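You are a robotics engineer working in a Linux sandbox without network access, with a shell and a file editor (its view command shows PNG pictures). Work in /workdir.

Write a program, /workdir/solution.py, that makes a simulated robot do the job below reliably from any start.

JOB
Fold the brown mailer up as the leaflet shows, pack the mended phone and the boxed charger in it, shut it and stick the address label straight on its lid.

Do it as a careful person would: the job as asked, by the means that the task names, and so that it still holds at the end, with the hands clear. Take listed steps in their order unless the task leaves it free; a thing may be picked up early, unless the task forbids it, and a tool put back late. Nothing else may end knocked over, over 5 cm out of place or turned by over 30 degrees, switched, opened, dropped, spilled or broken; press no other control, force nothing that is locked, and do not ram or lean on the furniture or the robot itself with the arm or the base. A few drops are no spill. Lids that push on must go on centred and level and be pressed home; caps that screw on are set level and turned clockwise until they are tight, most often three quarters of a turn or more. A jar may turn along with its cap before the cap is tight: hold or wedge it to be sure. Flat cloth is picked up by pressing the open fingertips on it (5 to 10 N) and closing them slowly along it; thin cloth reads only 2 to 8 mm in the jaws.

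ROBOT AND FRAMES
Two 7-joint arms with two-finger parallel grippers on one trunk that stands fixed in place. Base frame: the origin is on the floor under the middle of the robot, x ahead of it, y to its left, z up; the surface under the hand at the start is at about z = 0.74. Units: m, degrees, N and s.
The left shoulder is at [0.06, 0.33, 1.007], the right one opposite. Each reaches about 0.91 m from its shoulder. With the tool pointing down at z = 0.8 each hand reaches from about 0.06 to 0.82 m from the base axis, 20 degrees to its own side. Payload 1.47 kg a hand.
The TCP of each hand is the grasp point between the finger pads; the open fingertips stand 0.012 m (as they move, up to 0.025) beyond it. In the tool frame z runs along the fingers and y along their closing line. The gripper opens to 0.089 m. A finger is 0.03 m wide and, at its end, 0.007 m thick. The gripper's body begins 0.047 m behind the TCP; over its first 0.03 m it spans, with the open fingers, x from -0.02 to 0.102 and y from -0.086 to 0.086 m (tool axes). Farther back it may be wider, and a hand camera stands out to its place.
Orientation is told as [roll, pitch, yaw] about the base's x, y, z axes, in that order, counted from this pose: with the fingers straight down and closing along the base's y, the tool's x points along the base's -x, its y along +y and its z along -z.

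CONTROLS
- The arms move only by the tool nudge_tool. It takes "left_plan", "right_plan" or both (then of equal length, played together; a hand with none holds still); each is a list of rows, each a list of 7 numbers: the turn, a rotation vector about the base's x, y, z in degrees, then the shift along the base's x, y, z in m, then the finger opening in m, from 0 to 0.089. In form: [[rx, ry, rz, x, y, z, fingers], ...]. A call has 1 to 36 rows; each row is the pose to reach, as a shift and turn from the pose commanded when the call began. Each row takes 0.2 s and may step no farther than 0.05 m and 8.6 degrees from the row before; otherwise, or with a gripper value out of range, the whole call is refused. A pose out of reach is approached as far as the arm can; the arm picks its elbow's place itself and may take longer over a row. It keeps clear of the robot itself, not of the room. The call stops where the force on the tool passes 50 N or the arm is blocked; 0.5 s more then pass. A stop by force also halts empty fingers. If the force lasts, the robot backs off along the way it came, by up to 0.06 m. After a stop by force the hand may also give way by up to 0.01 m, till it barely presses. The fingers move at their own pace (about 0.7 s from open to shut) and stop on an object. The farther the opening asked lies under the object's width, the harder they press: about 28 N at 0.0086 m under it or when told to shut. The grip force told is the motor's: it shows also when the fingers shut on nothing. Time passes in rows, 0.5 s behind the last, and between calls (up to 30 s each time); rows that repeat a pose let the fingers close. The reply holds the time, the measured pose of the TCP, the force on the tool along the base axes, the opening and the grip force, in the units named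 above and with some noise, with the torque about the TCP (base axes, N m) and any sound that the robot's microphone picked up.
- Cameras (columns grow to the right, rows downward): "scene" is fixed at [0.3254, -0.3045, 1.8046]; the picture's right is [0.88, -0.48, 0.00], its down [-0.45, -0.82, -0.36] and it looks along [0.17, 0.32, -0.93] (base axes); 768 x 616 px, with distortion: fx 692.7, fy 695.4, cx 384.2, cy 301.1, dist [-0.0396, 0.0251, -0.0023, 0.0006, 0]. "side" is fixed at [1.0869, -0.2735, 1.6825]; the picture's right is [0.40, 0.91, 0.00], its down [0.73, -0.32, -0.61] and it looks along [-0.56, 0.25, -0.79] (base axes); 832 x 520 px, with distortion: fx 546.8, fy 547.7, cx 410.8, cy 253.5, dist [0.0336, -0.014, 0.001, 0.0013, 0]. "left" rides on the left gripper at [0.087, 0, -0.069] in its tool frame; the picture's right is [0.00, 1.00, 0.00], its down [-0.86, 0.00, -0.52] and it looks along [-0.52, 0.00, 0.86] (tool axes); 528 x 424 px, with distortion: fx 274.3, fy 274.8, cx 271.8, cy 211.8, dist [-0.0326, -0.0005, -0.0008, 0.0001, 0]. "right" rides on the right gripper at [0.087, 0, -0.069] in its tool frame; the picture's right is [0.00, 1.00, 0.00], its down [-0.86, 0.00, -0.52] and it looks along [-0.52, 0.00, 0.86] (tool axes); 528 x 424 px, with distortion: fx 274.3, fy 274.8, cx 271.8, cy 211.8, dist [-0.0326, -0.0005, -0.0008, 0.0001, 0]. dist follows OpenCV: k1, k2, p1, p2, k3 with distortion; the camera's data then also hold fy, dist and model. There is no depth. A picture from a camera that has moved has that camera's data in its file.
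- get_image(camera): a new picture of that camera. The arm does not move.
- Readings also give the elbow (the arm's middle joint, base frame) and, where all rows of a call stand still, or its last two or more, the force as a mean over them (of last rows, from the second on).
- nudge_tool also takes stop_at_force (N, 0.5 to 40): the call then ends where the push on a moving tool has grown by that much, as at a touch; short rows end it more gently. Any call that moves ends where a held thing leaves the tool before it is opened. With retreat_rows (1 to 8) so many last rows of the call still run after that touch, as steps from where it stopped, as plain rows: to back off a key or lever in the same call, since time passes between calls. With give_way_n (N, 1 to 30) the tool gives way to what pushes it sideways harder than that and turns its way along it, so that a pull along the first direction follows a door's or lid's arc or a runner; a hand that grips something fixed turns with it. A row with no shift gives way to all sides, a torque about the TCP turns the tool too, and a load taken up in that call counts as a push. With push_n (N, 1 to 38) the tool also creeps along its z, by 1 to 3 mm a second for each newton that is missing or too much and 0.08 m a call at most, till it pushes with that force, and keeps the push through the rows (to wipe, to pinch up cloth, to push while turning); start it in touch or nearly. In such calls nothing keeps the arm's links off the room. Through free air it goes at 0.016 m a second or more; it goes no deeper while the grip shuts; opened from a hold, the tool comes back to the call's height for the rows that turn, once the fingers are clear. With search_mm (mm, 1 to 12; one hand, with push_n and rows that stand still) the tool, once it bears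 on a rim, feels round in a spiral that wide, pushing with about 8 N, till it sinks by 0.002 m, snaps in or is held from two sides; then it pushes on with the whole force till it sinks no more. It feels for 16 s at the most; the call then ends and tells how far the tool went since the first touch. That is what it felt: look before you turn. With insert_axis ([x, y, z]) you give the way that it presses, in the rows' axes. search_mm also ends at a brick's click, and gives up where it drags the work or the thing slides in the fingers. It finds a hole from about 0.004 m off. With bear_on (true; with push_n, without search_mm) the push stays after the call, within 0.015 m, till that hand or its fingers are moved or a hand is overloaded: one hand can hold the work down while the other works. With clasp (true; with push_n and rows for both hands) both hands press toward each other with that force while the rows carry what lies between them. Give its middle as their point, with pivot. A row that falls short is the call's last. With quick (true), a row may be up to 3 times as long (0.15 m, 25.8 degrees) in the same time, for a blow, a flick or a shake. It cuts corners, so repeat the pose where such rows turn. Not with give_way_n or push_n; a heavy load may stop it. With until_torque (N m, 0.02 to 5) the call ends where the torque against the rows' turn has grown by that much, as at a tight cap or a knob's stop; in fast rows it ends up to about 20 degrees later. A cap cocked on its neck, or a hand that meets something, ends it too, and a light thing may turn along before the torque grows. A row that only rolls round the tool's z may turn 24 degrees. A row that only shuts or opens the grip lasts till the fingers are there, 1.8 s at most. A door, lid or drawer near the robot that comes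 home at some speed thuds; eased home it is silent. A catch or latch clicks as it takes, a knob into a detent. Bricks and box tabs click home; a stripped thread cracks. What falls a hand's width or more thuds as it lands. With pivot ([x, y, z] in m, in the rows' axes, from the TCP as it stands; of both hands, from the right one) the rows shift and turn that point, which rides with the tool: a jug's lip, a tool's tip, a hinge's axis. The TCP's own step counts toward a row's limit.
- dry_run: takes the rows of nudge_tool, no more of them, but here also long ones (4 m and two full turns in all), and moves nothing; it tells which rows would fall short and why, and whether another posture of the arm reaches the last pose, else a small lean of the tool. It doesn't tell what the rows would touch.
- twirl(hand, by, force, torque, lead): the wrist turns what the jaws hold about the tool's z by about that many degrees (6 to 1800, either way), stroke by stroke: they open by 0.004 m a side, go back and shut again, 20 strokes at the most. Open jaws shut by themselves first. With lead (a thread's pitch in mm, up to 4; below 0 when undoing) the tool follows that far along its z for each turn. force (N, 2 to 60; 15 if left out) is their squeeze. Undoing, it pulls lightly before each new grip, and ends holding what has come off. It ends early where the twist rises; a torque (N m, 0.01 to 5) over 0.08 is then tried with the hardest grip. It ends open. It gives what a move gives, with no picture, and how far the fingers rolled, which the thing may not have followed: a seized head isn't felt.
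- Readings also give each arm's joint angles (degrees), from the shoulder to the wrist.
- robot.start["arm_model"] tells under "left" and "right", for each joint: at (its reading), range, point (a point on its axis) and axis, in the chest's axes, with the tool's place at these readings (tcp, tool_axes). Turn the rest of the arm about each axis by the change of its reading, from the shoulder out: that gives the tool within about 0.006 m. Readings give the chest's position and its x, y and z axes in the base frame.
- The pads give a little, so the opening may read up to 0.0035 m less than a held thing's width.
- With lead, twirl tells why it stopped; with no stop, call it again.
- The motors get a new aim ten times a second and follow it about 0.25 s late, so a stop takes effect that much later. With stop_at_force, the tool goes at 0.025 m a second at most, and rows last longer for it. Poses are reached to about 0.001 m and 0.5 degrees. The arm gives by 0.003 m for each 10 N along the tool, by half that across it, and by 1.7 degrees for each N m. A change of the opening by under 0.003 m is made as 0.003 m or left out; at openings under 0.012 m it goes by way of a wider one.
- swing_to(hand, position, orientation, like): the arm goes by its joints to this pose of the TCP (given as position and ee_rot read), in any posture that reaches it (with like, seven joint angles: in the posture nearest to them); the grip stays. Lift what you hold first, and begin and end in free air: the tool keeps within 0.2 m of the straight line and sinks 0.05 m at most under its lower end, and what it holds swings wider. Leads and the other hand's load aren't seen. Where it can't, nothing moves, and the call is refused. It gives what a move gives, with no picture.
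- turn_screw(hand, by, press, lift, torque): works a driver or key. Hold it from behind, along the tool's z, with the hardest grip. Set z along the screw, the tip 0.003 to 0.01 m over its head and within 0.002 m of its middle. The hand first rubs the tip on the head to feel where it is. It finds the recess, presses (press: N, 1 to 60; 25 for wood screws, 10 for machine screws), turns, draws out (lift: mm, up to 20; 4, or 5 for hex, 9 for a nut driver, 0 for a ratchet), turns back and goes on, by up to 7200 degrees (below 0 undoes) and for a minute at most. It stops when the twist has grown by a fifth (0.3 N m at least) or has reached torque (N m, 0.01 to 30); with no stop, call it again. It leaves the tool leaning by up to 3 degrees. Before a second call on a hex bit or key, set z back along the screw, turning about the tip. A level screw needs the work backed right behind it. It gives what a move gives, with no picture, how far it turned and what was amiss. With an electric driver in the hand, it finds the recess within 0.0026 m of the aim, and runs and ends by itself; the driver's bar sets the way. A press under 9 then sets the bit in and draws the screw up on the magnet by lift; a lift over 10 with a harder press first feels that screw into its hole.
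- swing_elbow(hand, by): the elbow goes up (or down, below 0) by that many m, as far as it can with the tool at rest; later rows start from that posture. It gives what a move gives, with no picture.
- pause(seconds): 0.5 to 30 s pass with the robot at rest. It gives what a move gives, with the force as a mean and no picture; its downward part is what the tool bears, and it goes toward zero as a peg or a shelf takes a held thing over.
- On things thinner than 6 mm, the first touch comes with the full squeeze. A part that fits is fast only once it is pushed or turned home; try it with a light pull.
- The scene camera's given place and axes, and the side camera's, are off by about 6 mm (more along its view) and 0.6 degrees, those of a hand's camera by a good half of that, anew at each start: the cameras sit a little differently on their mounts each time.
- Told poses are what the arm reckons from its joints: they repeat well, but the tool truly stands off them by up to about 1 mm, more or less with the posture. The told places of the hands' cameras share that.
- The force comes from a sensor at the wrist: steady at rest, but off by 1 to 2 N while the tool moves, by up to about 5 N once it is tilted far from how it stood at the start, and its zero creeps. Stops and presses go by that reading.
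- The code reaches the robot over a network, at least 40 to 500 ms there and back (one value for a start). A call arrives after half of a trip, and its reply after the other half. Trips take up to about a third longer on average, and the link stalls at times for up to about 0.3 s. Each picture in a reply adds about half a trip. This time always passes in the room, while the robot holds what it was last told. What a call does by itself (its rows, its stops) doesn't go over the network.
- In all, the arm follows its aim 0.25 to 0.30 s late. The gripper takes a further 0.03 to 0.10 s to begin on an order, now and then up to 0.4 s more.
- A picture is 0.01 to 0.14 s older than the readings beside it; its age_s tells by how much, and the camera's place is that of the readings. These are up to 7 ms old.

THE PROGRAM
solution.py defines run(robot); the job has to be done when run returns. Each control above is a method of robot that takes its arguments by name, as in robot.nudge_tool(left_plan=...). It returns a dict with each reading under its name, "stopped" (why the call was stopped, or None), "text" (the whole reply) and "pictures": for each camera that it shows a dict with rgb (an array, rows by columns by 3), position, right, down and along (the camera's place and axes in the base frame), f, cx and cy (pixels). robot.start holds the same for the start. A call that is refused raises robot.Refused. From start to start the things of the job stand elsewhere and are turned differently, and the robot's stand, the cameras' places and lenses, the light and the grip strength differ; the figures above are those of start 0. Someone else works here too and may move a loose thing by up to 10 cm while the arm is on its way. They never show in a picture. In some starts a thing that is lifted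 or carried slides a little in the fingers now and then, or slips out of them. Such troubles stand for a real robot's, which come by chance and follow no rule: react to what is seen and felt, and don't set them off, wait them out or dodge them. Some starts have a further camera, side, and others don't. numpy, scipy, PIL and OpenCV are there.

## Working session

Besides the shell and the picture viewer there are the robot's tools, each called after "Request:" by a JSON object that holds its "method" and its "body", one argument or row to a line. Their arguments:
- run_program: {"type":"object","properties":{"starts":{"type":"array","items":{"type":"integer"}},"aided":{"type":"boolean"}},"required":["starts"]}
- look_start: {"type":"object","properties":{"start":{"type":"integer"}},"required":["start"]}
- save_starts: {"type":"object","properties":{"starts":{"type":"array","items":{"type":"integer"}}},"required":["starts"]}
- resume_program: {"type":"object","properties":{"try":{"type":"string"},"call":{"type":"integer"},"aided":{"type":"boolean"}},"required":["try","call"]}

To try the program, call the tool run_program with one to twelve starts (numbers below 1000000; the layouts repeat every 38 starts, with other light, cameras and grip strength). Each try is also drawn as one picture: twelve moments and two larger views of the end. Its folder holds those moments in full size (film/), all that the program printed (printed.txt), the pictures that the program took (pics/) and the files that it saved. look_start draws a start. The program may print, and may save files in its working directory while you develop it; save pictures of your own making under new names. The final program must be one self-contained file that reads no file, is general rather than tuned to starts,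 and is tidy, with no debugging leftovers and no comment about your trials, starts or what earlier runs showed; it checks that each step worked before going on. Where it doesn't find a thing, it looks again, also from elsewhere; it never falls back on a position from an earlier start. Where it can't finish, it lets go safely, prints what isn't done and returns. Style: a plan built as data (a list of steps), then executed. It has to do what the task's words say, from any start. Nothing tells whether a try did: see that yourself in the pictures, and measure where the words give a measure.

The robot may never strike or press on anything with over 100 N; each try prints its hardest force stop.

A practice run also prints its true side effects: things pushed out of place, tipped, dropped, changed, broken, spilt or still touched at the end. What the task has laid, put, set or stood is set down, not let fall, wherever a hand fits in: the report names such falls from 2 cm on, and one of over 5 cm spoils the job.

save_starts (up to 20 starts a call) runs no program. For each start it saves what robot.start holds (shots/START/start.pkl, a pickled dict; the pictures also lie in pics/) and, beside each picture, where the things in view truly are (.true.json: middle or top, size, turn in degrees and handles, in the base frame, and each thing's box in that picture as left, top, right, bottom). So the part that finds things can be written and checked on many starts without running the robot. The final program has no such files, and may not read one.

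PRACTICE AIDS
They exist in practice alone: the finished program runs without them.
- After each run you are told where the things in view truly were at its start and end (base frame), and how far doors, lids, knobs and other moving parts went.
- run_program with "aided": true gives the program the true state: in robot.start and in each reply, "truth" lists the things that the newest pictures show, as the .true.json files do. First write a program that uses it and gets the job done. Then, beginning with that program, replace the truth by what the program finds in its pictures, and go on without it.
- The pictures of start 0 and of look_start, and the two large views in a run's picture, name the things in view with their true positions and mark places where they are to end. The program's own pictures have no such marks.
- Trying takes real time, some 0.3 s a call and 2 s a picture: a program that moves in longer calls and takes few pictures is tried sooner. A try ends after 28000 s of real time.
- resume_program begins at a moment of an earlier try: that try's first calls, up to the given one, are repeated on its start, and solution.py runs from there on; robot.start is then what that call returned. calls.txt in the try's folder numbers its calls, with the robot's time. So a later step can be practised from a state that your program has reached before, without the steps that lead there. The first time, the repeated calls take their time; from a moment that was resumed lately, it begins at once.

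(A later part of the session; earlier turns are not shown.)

```bash
cd /workdir; cat src/mk; wc -l src/*.py; cat src/a_base.py
```

```text
#!/bin/sh
# mk [hooks]: with no hook the notes are left out
cd /workdir/src
if [ $# = 0 ]; then cat a_base.py b_shape.py b_sight.py c_steps.py | grep -v 'job\.note(' > ../solution.py
else cat a_base.py b_shape.py b_sight.py c_steps.py "$@" > ../solution.py; fi
python3 -c "compile(open('../solution.py').read(),'s','exec')"; date
   330 src/a_base.py
   117 src/b_shape.py
   350 src/b_sight.py
   927 src/c_steps.py
     7 src/h_cfg.py
   100 src/h_log.py
    17 src/h_res.py
    94 src/h_truth.py
  1942 total
"""Fold a card mailer, pack a phone and a charger in it, shut it and stick a label on its lid.

The job is the list PLAN at the end of the file.  Lengths are in mm, angles in degrees, forces in N.
The mailer's own axes are u (from the front wall to the lid), v (to the left) and z (up from the table).
"""
import itertools
import re
from collections import namedtuple
from contextlib import suppress
from functools import partial

import cv2
import numpy as np
from scipy import ndimage
from scipy.spatial.transform import Rotation

TABLE = 740.0
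LEFT, RIGHT = 1, -1
SIDE = {LEFT: 'left', RIGHT: 'right'}
RIGHT_SHOULDER = 60, -330
Z = np.array([0.0, 0.0, 1.0])
DOWN = np.diag([-1.0, 1.0, -1.0])


class Trouble(Exception):
    """A step cannot go on as planned."""


# ---------------------------------------------------------------- geometry
# A hand's pose is the vector [x, y, z of the fingertips, yaw, lean toward x, lean toward y, opening].

def cosd(angle):
    return np.cos(np.radians(angle))


def sind(angle):
    return np.sin(np.radians(angle))


def wrap(angle, period=360):
    return (angle + period / 2) % period - period / 2


def rot(axis, angle):
    return Rotation.from_rotvec(np.asarray(axis, float) * np.radians(angle)).as_matrix()


def turn_between(start, end):
    return np.degrees(Rotation.from_matrix(end @ start.T).as_rotvec())


def finger_length(opening):
    """How far the fingertips stand beyond the TCP."""
    return np.interp(opening, [0, 4, 15, 30, 50, 70, 89], [24.1, 24.5, 25.2, 24.8, 22.9, 18.7, 12.3])


def attitude(pose):
    return rot([-pose[5], pose[4], 0], 1) @ rot(Z, pose[3]) @ DOWN


def tcp(pose):
    axes = attitude(pose)
    return pose[:3] - axes[:, 2] * finger_length(pose[6]), axes


def pose_like(pose, tip, axes):
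    """The pose with this tip and these tool axes, and with the opening and nearly the yaw of the given one."""
    back = -axes[:, 2]
    lean = back[:2] / max(np.hypot(*back[:2]), 1e-9) * np.degrees(np.arccos(np.clip(back[2], -1, 1)))
    spin = rot([-lean[1], lean[0], 0], -1) @ axes @ DOWN
    yaw = pose[3] + wrap(np.degrees(np.arctan2(spin[1, 0], spin[0, 0])) - pose[3])
    return np.array([*tip, yaw, *lean, pose[6]])


def shifted(pose, by):
    return np.r_[pose[:3] + by, pose[3:]]


def raised(pose, by):
    return shifted(pose, by * Z)


def at_height(pose, z):
    return raised(pose, TABLE + z - pose[2])


def opened(pose, opening):
    """Another opening with the fingertips kept in place."""
    return np.r_[pose[:6], opening]


def gripped(pose, opening):
    """Another opening with the wrist kept in place, for fingers that stop on a thing."""
    growth = finger_length(opening) - finger_length(pose[6])
    return opened(shifted(pose, attitude(pose)[:, 2] * growth), opening)


def resting(pose, z):
    """The pose at the height where its lowest fingertip corner is at z."""
    corners = np.array([(x, y * (pose[6] / 2 + 6.5), 0) for x in (-15, 15) for y in (-1, 1)])
    return at_height(pose, z - (corners @ attitude(pose).T)[:, 2].min())


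def arc(centre, radius, angles, sign=1, gap=0):
    """Points beside a panel that swings up about a crease; at angle 0 the panel lies along sign."""
    return [(centre[0] + sign * (radius * cosd(a) + gap * sind(a)), centre[1] + radius * sind(a) - gap * cosd(a))
            for a in angles]


class Frame:
    """Axes that lie on the table."""

    def __init__(self, x, y, yaw):
        self.x, self.y, self.yaw = x, y, yaw
        self.origin, self.axes = np.array([x, y, TABLE]), rot(Z, yaw)

    def place(self, points):
        return self.origin + np.asarray(points, float) @ self.axes.T

    def local(self, points):
        return (np.asarray(points, float) - self.origin) @ self.axes

    def toward(self, other, share):
        return Frame(*(self.origin + share * (other.origin - self.origin))[:2], self.yaw + share * (other.yaw - self.yaw))

    def distance(self, other):
        """How far a point 130 mm from the middle lies off, at about the most."""
        return max(np.linalg.norm(other.origin - self.origin), 2.3 * abs(wrap(other.yaw - self.yaw)))

    def carrying(self, pose, goal):
        """Where a hand's pose goes when it rides with these axes to the goal."""
        return pose_like(pose, goal.place(self.local(pose[:3])), goal.axes @ self.axes.T @ attitude(pose))

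    def pose(self, hand, at, yaw=180, lean=(0, 0), opening=0, point=(0, 0, 0)):
        """The pose that puts a point of the fingertips at a place; given for the left, mirrored for the right hand."""
        mirror = np.array([1, hand, 1])
        lean = self.axes[:2, :2] @ (mirror[:2] * lean)
        pose = np.array([0, 0, 0, 180 + hand * (yaw - 180) + self.yaw, *lean, opening], float)
        return shifted(pose, self.place(mirror * at) - attitude(pose) @ (mirror * point))


ROOM = Frame(0, 0, 0)


# ---------------------------------------------------------------- arms

class Arms:
    """Moves both hands through poses and keeps the newest readings."""

    def __init__(self, robot):
        self.robot, self.now, self.clicks = robot, robot.start, 0
        self.pose, self.aim = {}, {}
        for hand in SIDE:
            opening = min(self.opening(hand), 89)
            self.pose[hand] = np.array([0, 0, 0, 180, 0, 0, opening if opening > 4 else 0], float)
            self.sync(hand)

    def measured(self, hand):
        turn = Rotation.from_euler('xyz', self.now[SIDE[hand] + '_ee_rot'], degrees=True)
        return 1000 * np.array(self.now[SIDE[hand] + '_position']), turn.as_matrix() @ DOWN

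    def opening(self, hand):
        return 1000 * self.now[SIDE[hand] + '_opening']

    def force(self, hand):
        return np.array(self.now[SIDE[hand] + '_ft_force'])

    def joints(self, hand):
        return np.array(self.now[SIDE[hand] + '_joint angles'], float)

    def sync(self, hand):
        """Take the measured pose as the commanded one."""
        place, axes = self.aim[hand] = self.measured(hand)
        self.pose[hand] = pose_like(self.pose[hand], place + axes[:, 2] * finger_length(self.pose[hand][6]), axes)

    def rows(self, ways, step, turn):
        """Cut the ways of one or both hands into rows of at most this step and turn."""
        rows, last = [], {hand: self.pose[hand] for hand in ways}
        for i in range(max(map(len, ways.values()))):
            goal = {hand: way[min(i, len(way) - 1)] for hand, way in ways.items()}
            need = max(max(np.linalg.norm(tcp(goal[h])[0] - tcp(last[h])[0]) / step,
                           np.linalg.norm(goal[h][3:6] - last[h][3:6]) / turn) for h in ways)
            count = max(1, int(np.ceil(need - 1e-6)))
            rows += [{h: last[h] + (goal[h] - last[h]) * k / count for h in ways} for k in range(1, count + 1)]
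            last = goal
        return rows

    def plan_row(self, hand, pose):
        place, axes = tcp(pose)
        return [*turn_between(self.aim[hand][1], axes).tolist(), *((place - self.aim[hand][0]) / 1000).tolist(),
                float(np.clip(pose[6], 0, 89)) / 1000]

    def move(self, ways, step=40, turn=7.5, dwell=0, loaded=False, **options):
        """Go through the poses {hand: [pose, ...]}.  Tells whether the end was reached without an asked-for stop."""
        rows = self.rows(ways, step, turn)
        rows += rows[-1:] * dwell
        setbacks = 0
        while rows:
            far = [any(np.linalg.norm(turn_between(self.aim[h][1], attitude(row[h]))) > 170 for h in ways)
                   for row in rows[:36]]
            part = rows[:far.index(True)] if any(far) else rows[:36]
            plans = {SIDE[h] + '_plan': [self.plan_row(h, row[h]) for row in part] for h in ways}
            self.now = self.robot.nudge_tool(**plans, **options)
            self.clicks += 'heard: click' in self.now['text']
            short = re.search(r'out of reach.*', self.now['text'])
            why = self.now['stopped'] or (short and short.group())
            for hand in ways:
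                self.pose[hand], self.aim[hand] = part[-1][hand], tcp(part[-1][hand])
                if why or 'push_n' in options:
                    self.sync(hand)
            if not why:
                rows = rows[len(part):]
                continue
            if 'as was asked' in why:
                return False
            setbacks += 1
            if setbacks > 6 or not ('out of reach' in why or 'left the tool' in why and not loaded):
                raise Trouble(why)
            rest = rows[int(re.search(r'row (\d+)', why).group(1)) - ('left the tool' in why):]
            rows = self.rows({h: [row[h] for row in rest] for h in ways}, step, turn) if rest else []
        return True

    def go(self, hand, *way, **options):
        return self.move({hand: way}, **options)

    def settle(self, hand, *way, **options):
        """Move, come to rest and count from the measured pose."""
        self.go(hand, *way, dwell=1, **options)
        self.sync(hand)

    def bear(self, hand, force):
        """Press straight down and keep pressing."""
        self.go(hand, self.pose[hand], dwell=4, push_n=force, bear_on=True, insert_axis=[0, 0, -1])

    def press(self, hand, pose, force):
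        self.settle(hand, raised(pose, 20), raised(pose, 3))
        self.bear(hand, force / 2)
        self.bear(hand, force)

    def lift(self, hand, by=25):
        self.settle(hand, raised(self.pose[hand], by), step=15)

    def chain(self, hand, joints):
        """The TCP, the tool's axes, and each joint's axis and place at these joint angles."""
        model = self.robot.start['arm_model'][SIDE[hand]]
        turn, shift, axes, points = np.eye(3), 1000 * np.array(self.robot.start['chest position']), [], []
        for axis, point, zero, angle in zip(np.array(model['axis']), 1000 * np.array(model['point']), model['at'], joints):
            axes.append(turn @ axis)
            points.append(turn @ point + shift)
            own = rot(axis / np.linalg.norm(axis), angle - zero)
            turn, shift = turn @ own, shift + turn @ (point - own @ point)
        return (turn @ model['tcp'] * 1000 + shift, turn @ np.array(model['tool_axes']).T,
                np.array(axes), np.array(points))

    def solve(self, hand, pose, joints):
        """Joint angles near the given ones that reach the pose with the third joint kept, and the miss."""
        place, axes = tcp(pose)
        joints, free = np.array(joints, float), [0, 1, 3, 4, 5, 6]
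        for _ in range(60):
            at, tool, hinges, points = self.chain(hand, joints)
            miss = np.r_[place - at, 200 * np.radians(turn_between(tool, axes))]
            if np.abs(miss).max() < 1:
                break
            slope = np.vstack([np.cross(hinges, at - points).T, 200 * hinges.T])[:, free]
            change = slope.T @ np.linalg.solve(slope @ slope.T + 100 * np.eye(6), miss)
            joints[free] += np.degrees(change) * min(1, 0.4 / np.abs(change).max())
            joints[[4, 6]] = wrap(joints[[4, 6]])
            joints[[3, 5]] = np.clip(joints[[3, 5]], (20, 2 if joints[5] > 0 else -95), 178)
        return joints, np.abs(miss).max()

    def posture(self, hand, pose):
        """The elbow-up posture for a pose with the least twisted forearm."""
        found = [self.solve(hand, pose, [20, 10, 0, 130, twist, 50, 0]) for twist in (0, 90, -90)]
        return min(found, key=lambda f: (round(f[1] / 10), abs(f[0][4])))[0]

    def swing(self, hand, pose, posture=None):
        """Go by the joints, through free air, with the opening as it is."""
        pose = opened(pose, self.pose[hand][6])
        place, axes = tcp(pose)
        posture = self.posture(hand, pose) if posture is None else posture
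        try:
            self.now = self.robot.swing_to(
                hand=SIDE[hand], position=(place / 1000).tolist(), like=posture.tolist(),
                orientation=Rotation.from_matrix(axes @ DOWN).as_euler('xyz', degrees=True).tolist())
        except self.robot.Refused:
            self.walk(hand, pose, posture)
        self.pose[hand], self.aim[hand] = pose, (place, axes)
        if self.now['stopped'] or np.linalg.norm(self.measured(hand)[0] - place) > 25:
            self.sync(hand)
            raise Trouble(self.now['stopped'] or 'the hand has not come to its place')

    def walk(self, hand, pose, posture):
        """Lead the tool by rows along the way that the joints would take it, but hardly lower than its ends."""
        way, lowest = [self.pose[hand]], min(pose[2], self.pose[hand][2]) - 25
        for joints in np.linspace(self.joints(hand), posture, 17)[1:-1]:
            place, axes = self.chain(hand, joints)[:2]
            tip = place + axes[:, 2] * finger_length(pose[6])
            way.append(pose_like(way[-1], np.maximum(tip, (-np.inf, -np.inf, lowest)), axes))
        self.go(hand, *way[1:], pose_like(way[-1], pose[:3], attitude(pose)), dwell=1)

    def travel(self, hand, pose):
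        """Go through free air: straight where the hand hardly turns, else by the joints."""
        if np.linalg.norm(pose[3:6] - self.pose[hand][3:6]) < 25:
            self.go(hand, pose)
        else:
            self.swing(hand, pose)

    def lowest(self, hand, start, end):
        """How low above the table the TCP comes between two postures."""
        return min(self.chain(hand, joints)[0][2] for joints in np.linspace(start, end, 9)) - TABLE

    def safe_postures(self, hand, way, wall):
        """The postures at the first pose that reach the whole way clear of joint limits, table and a wall at this y."""
        found = []
        for twist, bend in ((0, -50), (90, 50), (-90, 50), (170, 50), (-170, 50)):
            chain = [[20, 10, 0, 130, twist, bend, 0]]
            for pose in way:
                joints, miss = self.solve(hand, pose, chain[-1])
                points = self.chain(hand, joints)[3]
                if (miss > 1 or joints[3] > 168 or abs(joints[4]) > 168 or abs(joints[6]) > 160
                        or not 12 < abs(joints[5]) < (120 if joints[5] > 0 else 88)
                        or len(chain) > 1 and np.abs(joints - chain[-1]).max() > 60
                        or points[3:6, 1].max() > wall or points[5, 2] < TABLE + 90):
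                    break
                chain.append(joints)
            else:
                found.append(chain[1])
        return found
```

```bash
cd /workdir; cat src/b_shape.py src/b_sight.py
```

```text
# ---------------------------------------------------------------- the shapes of the things

CARD = 3.0
Panel = namedtuple('Panel', 'parent hinge toward corners')


def sided(hand, part):
    return f'{SIDE[hand]} {part}'


def both_sides(corners):
    return corners + [(u, -v) for u, v in corners[::-1]]


def rectangle(u0, u1, v0, v1):
    return [(u0, v0), (u1, v0), (u1, v1), (u0, v1)]


def outline_points(corners, spacing, z=0):
    corners = np.c_[corners, np.full(len(corners), z)]
    return np.concatenate([np.linspace(a, b, max(1, round(np.linalg.norm(b - a) / spacing)), endpoint=False)
                           for a, b in zip(corners, np.roll(corners, -1, axis=0))])


def blank_panels():
    """The panels of the flat blank: each with its parent, a point of its crease, the way it extends, and its corners."""
    panels = {
        'floor': Panel(None, (0, 0), (1, 0), rectangle(-52.5, 52.5, -94, 94)),
        'front wall': Panel('floor', (-51.5, 0), (-1, 0), rectangle(-112.5, -51.5, -90, 90)),
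        'back wall': Panel('floor', (51.5, 0), (1, 0), rectangle(51.5, 112.7, -90, 90)),
        'lid': Panel('back wall', (112.7, 0), (1, 0), rectangle(112.7, 212.7, -83, 83)),
        'tuck flap': Panel('lid', (212.7, 0), (1, 0), both_sides([(212.7, 77.5), (247, 77.5), (261, 71.5), (267, 57.5)]))}
    ear = [(54, 90), (54, 137), (95, 137), (109, 113), (110.5, 90)]
    for hand in SIDE:
        for name, parent, crease, corners in (
                ('front ear', 'front wall', 90, [(-u, v) for u, v in ear]),
                ('back ear', 'back wall', 90, ear),
                ('outer wall', 'floor', 93.3, rectangle(-53, 53, 93.3, 154.3)),
                ('wall top', sided(hand, 'outer wall'), 154.3, rectangle(-48.7, 48.7, 154.3, 161.2)),
                ('inner wall', sided(hand, 'wall top'), 161.2, [(-48.6, 161.2), (48.6, 161.2), (45.8, 220), (-45.8, 220)]),
                ('lid wing', 'lid', 82, [(114.5, 82), (121, 101), (137, 120), (157, 134), (187, 134), (206, 82)])):
            panels[sided(hand, name)] = Panel(parent, (0, hand * crease), (0, hand), [(u, hand * v) for u, v in corners])
    return panels


PANELS = blank_panels()
CREASES = list(PANELS)[1:]


def borne_by(name):
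    """The panel and those that it hangs on."""
    return [name] + borne_by(PANELS[name].parent) if name else []


class Mailer:
    """The mailer's panels in the room's axes, for a place on the table and the angles of its creases."""

    RIMS = [outline_points(panel.corners, 7, CARD / 2) for panel in PANELS.values()]
    RIDES_ON = np.repeat([[crease in borne_by(name) for crease in CREASES] for name in PANELS],
                         list(map(len, RIMS)), axis=0)

    def __init__(self, frame, folds):
        self.frame, self.hinges, self.rims, self.faces = frame, [], [], []
        placed = {None: (frame.axes, frame.origin)}
        for (name, panel), rim in zip(PANELS.items(), self.RIMS):
            turn, shift = placed[panel.parent]
            point, axis = np.array([*panel.hinge, CARD / 2]), np.cross([*panel.toward, 0], Z)
            self.hinges.append((turn @ axis, turn @ point + shift))
            own = rot(axis, folds.get(name, 0))
            turn, shift = placed[name] = turn @ own, shift + turn @ (point - own @ point)
            self.rims.append(rim @ turn.T + shift)
            self.faces.append(turn[:, 2] * CARD / 2)

    def slabs(self):
        return [np.r_[rim + face, rim - face] for rim, face in zip(self.rims, self.faces)]

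    def contours(self, eye):
        """Points along the panels' rims as seen from the eye, and the outward normals of their planes of sight."""
        points, normals = [], []
        for rim, face in zip(self.rims, self.faces):
            along = np.roll(rim, -1, axis=0) - rim
            middles = rim + along / 2
            normal = np.cross(middles - eye, along)
            outward = np.sign(np.sum(normal * (middles - rim.mean(axis=0)), axis=1))
            normal *= (outward / np.linalg.norm(normal, axis=1))[:, None]
            points.append(middles + np.outer(np.sign(normal @ face), face))
            normals.append(normal)
        return np.concatenate(points), np.concatenate(normals)


# A thing's top is painted with patches (u0, u1, v0, v1, colour); colours are shares of the table's.
# It counts as seen where a picture is at least this alike.
Thing = namedtuple('Thing', 'size alike patches')
BARE, WHITE, BLACK, SLATE = (1, 1, 1), (1.45, 1.45, 1.45), (0.25, 0.25, 0.25), (0.45, 0.47, 0.5)
YELLOW, ORANGE, TEAL = (1.05, 0.9, 0.5), (1.45, 1.2, 0.6), (0.45, 0.85, 0.9)
BROWN, SHADE = (1.15, 0.93, 0.68), (0.4, 0.3, 0.2)
THINGS = {
    'phone': Thing((128, 58, 16), 0.42, [(-64, 64, -29, 29, TEAL), (-57, 58, -25, 25, BLACK), (-37, -23, -18, 18, WHITE)]),
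    'charger': Thing((70, 36, 20), 0.54, [(-35, 35, -18, 18, WHITE), (-35, -26, -18, 18, ORANGE)]),
    'board': Thing((106, 260, 6), 0.36, [(-53, 53, -130, 130, YELLOW), (-29, 29, -9, 119, BLACK),
                                         (-26, 35, -80, -44, WHITE), (-44, 26, -123, -99, WHITE)]),
    'feeder': Thing((140, 120, 75), 0.42, [(-40, 70, -60, 60, SLATE), (-70, -24, -44.5, 44.5, WHITE)]),
    'label': Thing((46, 89, 0), 0.42, [(-23, 23, -44.5, 44.5, WHITE)])}


def painted(thing, surround, scale):
    """A picture of a thing's top with a narrow border of what it lies on."""
    counts = [int((length + 14) / scale) for length in thing.size[:2]]
    u, v = ((np.arange(count) - (count - 1) / 2) * scale for count in counts)
    image = np.tile(np.float32(surround), (*counts, 1))
    for u0, u1, v0, v1, colour in thing.patches:
        share = np.outer(*(np.clip(np.minimum(t - low, high - t) / scale + 0.5, 0, 1)
                           for t, low, high in ((u, u0, u1), (v, v0, v1))))
        image += share[..., None] * (colour - image)
    return image


# ---------------------------------------------------------------- pictures

CAMERAS = 'scene', 'left', 'right'
HUES = np.float32([(0.2, 0.4, 0.2), (1, -1, 0), (0, 1, -1)]).T
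BALL = np.array([d / np.linalg.norm(d) for d in itertools.product((-1, 0, 1), repeat=3) if any(d)])


def finger_clouds(arms, hand):
    """Clouds of points whose hulls cover the pads and links of a hand's fingers."""
    (place, axes), half = arms.measured(hand), arms.opening(hand) / 2
    pad, link = ((-2, 2), (9, 2), (16, -12), (16, -42), (-2, -42)), ((2, -32), (20, -32), (52, -60), (-half, -72))
    tip = place + finger_length(2 * half) * axes[:, 2]
    return [tip + np.array([(x, side * (half + y), z) for x in (-17, 17) for y, z in part]) @ axes.T
            for side in (1, -1) for part in (pad, link)]


def arm_clouds(arms, hand):
    """Clouds of points whose hulls cover an arm down to the body of its hand."""
    place, axes, hinges, (_, shoulder, upper, elbow, wrist, _, _) = arms.chain(hand, arms.joints(hand))
    fore = wrist + hinges[4] * ((elbow - wrist) @ hinges[4])
    top, flange, left, right, back, camera = place + np.array([
        (0, 0, -270), (0, 0, -130), (0, 30, -78), (0, -30, -78), (-40, 0, -105), (90, 0, -90)]) @ axes.T
    bulge = hand * 65 * hinges[5]
    rods = ((shoulder, upper, 75), (upper, elbow + hand * 45 * hinges[3], 80), (elbow, fore, 75), (fore, wrist, 65),
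            ((fore + wrist + bulge) / 2, wrist + bulge, 55), (wrist, top, 60), (top, flange, 52), (left, right, 45),
            (back, camera, 30))
    return [(np.linspace(a, b, 4)[:, None] + radius * BALL).reshape(-1, 3) for a, b, radius in rods]


def grown(mask, pixels):
    return cv2.dilate(mask.astype(np.uint8), np.ones((2 * pixels + 1,) * 2, np.uint8)) > 0


def sample(image, pixels):
    return ndimage.map_coordinates(image, [pixels[..., 1], pixels[..., 0]], output=float, order=1)


class View:
    """One picture without its distortion, and its camera's place."""

    def __init__(self, camera, picture, hidden):
        self.camera, self.f, self.centre = camera, picture['f'], np.array([picture['cx'], picture['cy']])
        lens, self.lens = [np.array([[self.f, 0, self.centre[0]], [0, fy, self.centre[1]], [0, 0, 1]])
                           for fy in (picture.get('fy', self.f), self.f)]
        distortion = np.array(picture.get('dist', [0] * 5), float)
        rgb = cv2.undistort(np.ascontiguousarray(picture['rgb'], np.uint8), lens, distortion, None, self.lens)
        self.rgb = cv2.GaussianBlur(rgb.astype(np.float32), (0, 0), 0.7) + 3
        self.told = 1000 * np.array(picture['position']), np.array([picture[axis] for axis in ('right', 'down', 'along')])
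        self.correct(np.zeros(6))
        self.free = ~self.cover(hidden)

    def correct(self, error):
        """Set the camera off from its told place by this shift and turn in its own axes."""
        eye, axes = self.told
        self.eye, self.axes = eye + error[:3] @ axes, rot(error[3:], 1).T @ axes

    def project(self, points):
        local = (points - self.eye) @ self.axes.T
        return self.centre + self.f * local[..., :2] / np.maximum(local[..., 2:], 10), local[..., 2]

    def cover(self, clouds):
        """The pixels within the hulls of these clouds of points."""
        mask = np.zeros(self.rgb.shape[:2], np.uint8)
        for cloud in clouds:
            pixels, depth = self.project(cloud)
            if np.sum(depth > 10) > 2:
                cv2.fillConvexPoly(mask, cv2.convexHull((8 * pixels[depth > 10]).astype(np.int32)), 1, shift=3)
        return mask > 0

    def weigh(self, table, ground, board):
        """Rate each pixel from bare table (0) to card (1); plain pixels are those with nothing but table behind the card."""
        self.colours = self.rgb / table
        self.card = np.clip(np.log(self.colours[..., 0] / self.colours[..., 2]) / 0.55, -0.1, 1.2)
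        self.plain = self.free & self.cover([ground]) & ~self.cover(board)

    def silhouette(self, mailer):
        """Which contour points of the mailer border on the background; the points, their normals, and both in the picture."""
        points, normals = mailer.contours(self.eye)
        pixels, depth = self.project(points)
        across = normals @ self.axes[:2].T
        across *= (self.f / np.maximum(depth, 10) / np.sum(across ** 2, axis=1))[:, None]
        outward = across / np.linalg.norm(across, axis=1)[:, None]
        mask = self.cover(mailer.slabs()).astype(np.float32)
        inner, near, far = (sample(mask, pixels + k * outward) for k in (-2.5, 2, 6))
        kept = np.flatnonzero((depth > 30) & (inner > 0.5) & (near < 0.5) & (far < 0.5))
        return kept, points[kept], normals[kept], pixels[kept], across[kept]

    def edges(self, mailer, reach):
        """The plain points of the silhouette, and how far outward of each the card ends (nan: not within reach)."""
        kept, points, normals, pixels, across = self.silhouette(mailer)
        scale = np.linalg.norm(across, axis=1)
        steps = np.arange(-40, 41)
        lines = pixels[:, None] + steps[:, None] * (across / scale[:, None])[:, None]
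        plain = ndimage.minimum_filter1d(sample(self.plain.astype(np.float32), lines), 7) > 0.9
        fall = -5 * ndimage.gaussian_filter1d(sample(self.card, lines), 1.6, order=1)
        off = np.abs(steps) / (2 + reach * scale[:, None])
        peaks = plain & (off < 1) & (fall > 0.35) & (fall == ndimage.maximum_filter1d(fall, 5))
        best = np.clip(np.argmax(peaks * (np.minimum(fall, 0.8) + 0.5 - 0.5 * off), axis=1), 1, len(steps) - 2)
        before, top, after = (fall[np.arange(len(best)), best + k] for k in (-1, 0, 1))
        found = (steps[best] + (after - before) / np.maximum(4 * top - 2 * before - 2 * after, 1e-6)) / scale
        found[~peaks.any(axis=1)] = np.nan
        usable = plain[:, len(steps) // 2]
        return kept[usable], points[usable], normals[usable], found[usable], np.hypot(1, 0.8 / scale[usable])

    def plan(self, frame, size, z, scale):
        """The colours and the free pixels of a level patch round the frame, with rows along its u and columns along its v."""
        corner = frame.place((scale / 2 - size[0] / 2, scale / 2 - size[1] / 2, z))
        warp = self.lens @ self.axes @ np.c_[scale * frame.axes[:, 1], scale * frame.axes[:, 0], corner - self.eye]
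        shape = round(size[1] / scale), round(size[0] / scale)
        rows, columns = np.ogrid[:shape[1], :shape[0]]
        colours, free = (cv2.warpPerspective(image, warp, shape, flags=cv2.INTER_LINEAR | cv2.WARP_INVERSE_MAP)
                         for image in (self.colours, self.free.astype(np.float32)))
        return colours, (free > 0.9) & (warp[2, 0] * columns + warp[2, 1] * rows + warp[2, 2] > 30)


def table_colour(views):
    """The colour of the table in one camera: that of the least red of its brighter pixels."""
    ground = ROOM.place(outline_points(rectangle(490, 740, -450, 450), 25))
    pixels = np.concatenate([view.rgb[view.free & view.cover([ground])] for view in views])
    pixels = pixels[pixels[:, 1] > 0.6 * np.median(pixels[:, 1])]
    redness = pixels[:, 0] / pixels[:, 2]
    return np.median(pixels[redness < np.percentile(redness, 45)], axis=0)


def table_edge(views):
    """The x at which all the views show a straight change of colour."""
    size, contrasts = (420, 700), []
    for view in views:
        colours, free = view.plan(Frame(400, 0, 0), size, 0, 1)
        change = np.linalg.norm(ndimage.gaussian_filter1d(np.log(colours + 0.05), 1.5, axis=0, order=1), axis=2)
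        free = ndimage.minimum_filter1d(free, 11, axis=0)
        contrasts.append(np.sum(np.minimum(change, 0.04) * free, axis=1) / (free.sum(axis=1) + 100))
    contrast = np.sum(contrasts, axis=0)
    return 400.5 - size[0] / 2 + np.argmax(ndimage.gaussian_filter1d(contrast - ndimage.median_filter(contrast, 31), 1))


def scan(views, frame, folds, reach, turn):
    """The place within this reach and turn of the frame where the mailer's silhouette fits the views best."""
    shifts = np.array([(x, y, 0) for x, y in itertools.product(np.arange(-reach, reach + 1, 10), repeat=2)])
    yaws = frame.yaw + np.arange(-turn, turn + 1, 5)
    scores = np.zeros((len(yaws), len(shifts)))
    for view in views:
        _, points, normals, _, _ = (part[::3] for part in view.silhouette(Mailer(frame, folds)))
        probes, signs = frame.local(np.r_[points - 9 * normals, points + 9 * normals]), np.repeat([1, -1], len(points))
        rating = np.pad((np.clip(view.card, 0, 1) - 0.5) * view.plain, 1)
        for score, yaw in zip(scores, yaws):
            pixels, _ = view.project(Frame(frame.x, frame.y, yaw).place(probes) + shifts[:, None])
            columns, rows = (np.clip(pixels[..., k] + 1.5, 0, rating.shape[1 - k] - 1).astype(int) for k in (0, 1))
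            score += rating[rows, columns] @ signs
    best_yaw, best_shift = np.unravel_index(np.argmax(scores), scores.shape)
    return Frame(*(frame.origin + shifts[best_shift])[:2], yaws[best_yaw])


Fit = namedtuple('Fit', 'frame folds errors seen matched')


def fit(views, frame, folds, errors, loose_cameras=False):
    """Fit the mailer's place and creases, and if asked the cameras' errors, to the edges of the card in the views."""
    start = np.r_[frame.x, frame.y, frame.yaw, [folds[name] for name in CREASES], np.ravel(errors)]
    firm = [folds[name] == 0 or 87 <= folds[name] <= 91 for name in CREASES]
    camera_spread = np.repeat([6, 0.6, 3, 0.35, 3, 0.35], 3)
    crease_play, camera_play = (0.01, 1) if loose_cameras else (1, 0.01)
    spread = np.r_[8, 8, 3, np.where(firm, 2, 5) * crease_play, camera_spread * camera_play]

    def unpacked(state):
        return Frame(*state[:3]), dict(zip(CREASES, state[3:-18])), state[-18:].reshape(3, 6)

    state = start
    for reach in (16, 10, 5, 3) + (3, 3) * loose_cameras:
        frame, folds, errors = unpacked(state)
        mailer, slopes, offs, noises = Mailer(frame, folds), [], [], []
        for view in views:
            camera = CAMERAS.index(view.camera)
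            view.correct(errors[camera])
            kept, points, normals, off, noise = view.edges(mailer, reach)

            def turning(axis, pivot):
                return np.radians(np.sum(normals * np.cross(axis, points - pivot), axis=1))

            slope = np.zeros((len(kept), len(state)))
            slope[:, :3] = np.c_[normals[:, :2], turning(Z, frame.origin)]
            slope[:, 3:-18] = np.transpose([turning(*hinge) for hinge in mailer.hinges[1:]]) * Mailer.RIDES_ON[kept]
            swaying = np.transpose([turning(axis, view.eye) for axis in view.axes])
            slope[:, -18:][:, 6 * camera:6 * camera + 6] = -np.c_[normals @ view.axes.T, swaying]
            slopes.append(slope), offs.append(off), noises.append(noise)
        slope, off, noise = map(np.concatenate, (slopes, offs, noises))
        seen, found = len(off), np.isfinite(off)
        slope, off, noise, change = slope[found], off[found], noise[found], np.zeros(len(state))
        for width in (1, 0.7, 0.5, 0.4):
            weight = (1 + ((off - slope @ change) / (width * reach + noise)) ** 2) ** -2 / (2 * noise) ** 2
            change = np.linalg.solve((slope.T * weight) @ slope + np.diag(spread ** -2),
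                                     (slope.T * weight) @ off + (start - state) / spread ** 2)
        state = state + change
    return Fit(*unpacked(state), seen, int(np.sum(np.abs(off - slope @ change) < 1.5 * noise)))


def mismatch(views, found):
    """The area in mm² where the views show card and the fitted mailer has none, or the other way round."""
    area = 0
    for view in views:
        pixel = np.linalg.norm(found.frame.place(50 * Z) - view.eye) / view.f
        mask, margin = view.cover(Mailer(found.frame, found.folds).slabs()), 1 + round(2.5 / pixel)
        wrong = (view.card > 0.7) & ~grown(mask, margin) | (view.card < 0.3) & ~grown(~mask, margin)
        area += pixel ** 2 * np.sum(view.plain & wrong)
    return area


def likeness(colours, free, pattern):
    """For each place of the pattern in the picture: how alike the two are in form and contrast, and what share is free."""
    def means(image):
        rows, columns = pattern.shape[:2]
        return cv2.blur(image, (columns, rows), anchor=(0, 0))[:1 - rows, :1 - columns]

    image, pattern = colours @ HUES, (pattern - pattern.mean(axis=(0, 1))) @ HUES
    shared = cv2.matchTemplate(image, pattern, cv2.TM_CCORR) / pattern[..., 0].size
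    spread = np.sum(means(image ** 2) - means(image) ** 2 + np.mean(pattern ** 2, axis=(0, 1)), axis=2)
    return 2 * shared / spread, means(free.astype(np.float32))


def spot(views, thing, around, z, surround, reach, turn):
    """The place within this reach and turn of the frame where a thing's top at height z fits the views best, and how well."""
    for scale, yaw_step in ((4 if reach > 130 else 2.5, 7.5), (1.5, 2), (0.7, 0.5)):
        pattern, border, best = painted(thing, surround, scale), int(reach / scale), (-1, around)
        size = (np.array(pattern.shape[:2]) + 2 * border) * scale
        for yaw in around.yaw + np.arange(-turn, turn + 0.1, yaw_step):
            frame, total, weights = Frame(around.x, around.y, yaw), 0, 0.1
            for view in views:
                alike, share = likeness(*view.plan(frame, size, z, scale), pattern)
                weight = share ** 6 * view.f / np.linalg.norm(frame.place(z * Z) - view.eye)
                total, weights = total + weight * alike, weights + weight
            scores = total / weights
            if scores.max() > best[0]:
                shift = (np.array(np.unravel_index(np.argmax(scores), scores.shape)) - border) * scale
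                best = scores.max(), Frame(*frame.place((*shift, 0))[:2], yaw)
        (score, around), reach, turn = best, 2.5 * scale, yaw_step * 0.8
    return around, score


class Sight:
    """Finds the things and follows the mailer, with the scene camera and the two on the hands."""

    def __init__(self, robot, arms):
        self.robot, self.arms = robot, arms
        self.errors, self.table = np.zeros((3, 6)), {}
        self.box, self.edge, self.places = Frame(510, 0, 0), 270, {}
        self.expected = self.folds = dict.fromkeys(CREASES, 0)

    def pictures(self, cameras=CAMERAS):
        views = []
        for camera in cameras:
            picture = self.robot.get_image(camera=camera)['pictures'][camera]
            hidden = [cloud for hand in SIDE for cloud in finger_clouds(self.arms, hand)
                      + (arm_clouds(self.arms, hand) if SIDE[hand] != camera else [])]
            views.append(View(camera, picture, hidden))
        return views

    def read(self, views):
        """Apply what is known of the cameras and the table to the views."""
        ground = ROOM.place(outline_points(rectangle(self.edge + 5, self.edge + 540, -540, 540), 25))
        board = [place.place(np.concatenate([outline_points(rectangle(-u, u, -v, v), 25, z) for z in (0, top)]))
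                 for place, (u, v), top in self.obstacles() if top < 40]
        for view in views:
            view.correct(self.errors[CAMERAS.index(view.camera)])
            view.weigh(self.table[view.camera], ground, board)
        return views

    def obstacles(self):
        """What stands on the table: its place, half its length and width, and its height."""
        return [(place, np.array(THINGS[name].size[:2]) / 2 + 1, THINGS[name].size[2] + self.ground(name, place)[0])
                for name, place in self.places.items()]

    def in_mailer(self, place):
        return np.all(np.abs(self.box.local(place.origin)[:2]) < (45, 80))

    def ground(self, name, place):
        """How high above the table a thing at this place lies, and the colour round it."""
        if name in ('board', 'feeder'):
            return 0, BARE
        if name == 'label':
            return (65.5, BROWN) if self.in_mailer(place) else (75, np.average([SLATE, BARE], axis=0, weights=(3, 1)))
        if self.in_mailer(place):
            return CARD + THINGS['phone'].size[2] * (name == 'charger'), SHADE
        size = np.array(THINGS['board'].size)
        if np.all(np.abs(self.places['board'].local(place.origin)[:2]) < size[:2] / 2 + 12):
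            return size[2], np.average([YELLOW, BARE], axis=0, weights=(2, 1))
        return 0, BARE

    def locate(self, views, name, around, reach, turn):
        """Search for a thing within this reach and turn of a frame.  Tells whether it is there."""
        thing, (foot, surround) = THINGS[name], self.ground(name, around)
        place, alike = spot(views, thing, around, foot + thing.size[2], surround, reach, turn)
        there = alike > thing.alike * (0.7 if surround is SHADE else 1)
        if there:
            self.places[name] = place
        return there

    def survey(self, views):
        """Find the table's edge, the flat blank and the other things; the blank also trues up the cameras."""
        self.table = {camera: table_colour([view for view in views if view.camera == camera]) for camera in CAMERAS}
        self.errors, self.places, self.edge = np.zeros((3, 6)), {}, 270
        self.edge = table_edge(self.read(views))
        found = fit(views, scan(self.read(views), Frame(510, 0, 0), self.folds, 200, 85), self.folds, self.errors, True)
        if found.matched < max(200, 0.65 * found.seen):
            raise Trouble('the flat mailer is not in sight')
        self.box, self.errors = found.frame, found.errors
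        self.edge = table_edge(self.read(views))
        for name, around, reach, turn in (('board', Frame(600, -300, 0), 280, 180), ('feeder', Frame(600, 300, 0), 280, 60),
                                          ('phone', None, 190, 180), ('charger', None, 190, 180)):
            if not self.locate(views, name, around or self.places['board'], reach, turn):
                raise Trouble(f'the {name} is not in sight')

    def on_feeder(self):
        """Where the feeder offers its label."""
        feeder = self.places['feeder']
        return Frame(*feeder.place((-47, 0, 0))[:2], feeder.yaw)

    def find(self, name):
        """Look for the phone, the charger or the label: where it was, in or on the mailer, then all round."""
        views = self.read(self.pictures())
        if name == 'label':
            self.locate(views, 'feeder', self.places['feeder'], 125, 30)
            searches = (self.on_feeder(), 12, 8), (self.box, 45, 45)
        else:
            all_round = Frame(self.box.x + 100, self.box.y - 200, 0)
            searches = (self.places[name], 125, 180), (self.box, 55, 180), (all_round, 330, 180)
        return self.places[name] if any(self.locate(views, name, *search) for search in searches) else None

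    def track(self, folds, finished=True):
        """Follow the mailer, whose creases may have gone all or part of the way to these angles.  Tells if it is seen."""
        views = self.read(self.pictures())
        doubts = {1: 0 if finished else 200, 0.7: 600, 0.4: 200, 0: 100} if folds else {0: 0}
        guesses = [{name: angle + share * (folds.get(name, angle) - angle) for name, angle in self.expected.items()}
                   for share in doubts]

        def likeliest(frame):
            fits = [fit(views, frame, guess, self.errors) for guess in guesses]
            best = np.argmin([mismatch(views, found) + doubt for found, doubt in zip(fits, doubts.values())])
            return fits[best], guesses[best]

        found, guess = likeliest(self.box)
        if found.matched < 0.8 * found.seen:
            moved = likeliest(scan(views, self.box, guess, 130, 45))
            if moved[0].matched > 1.2 * found.matched + 5:
                found, guess = moved
        if found.matched <= 0.35 * found.seen:
            return False
        self.box, self.folds, self.expected = found.frame, found.folds, guess
        return True
```

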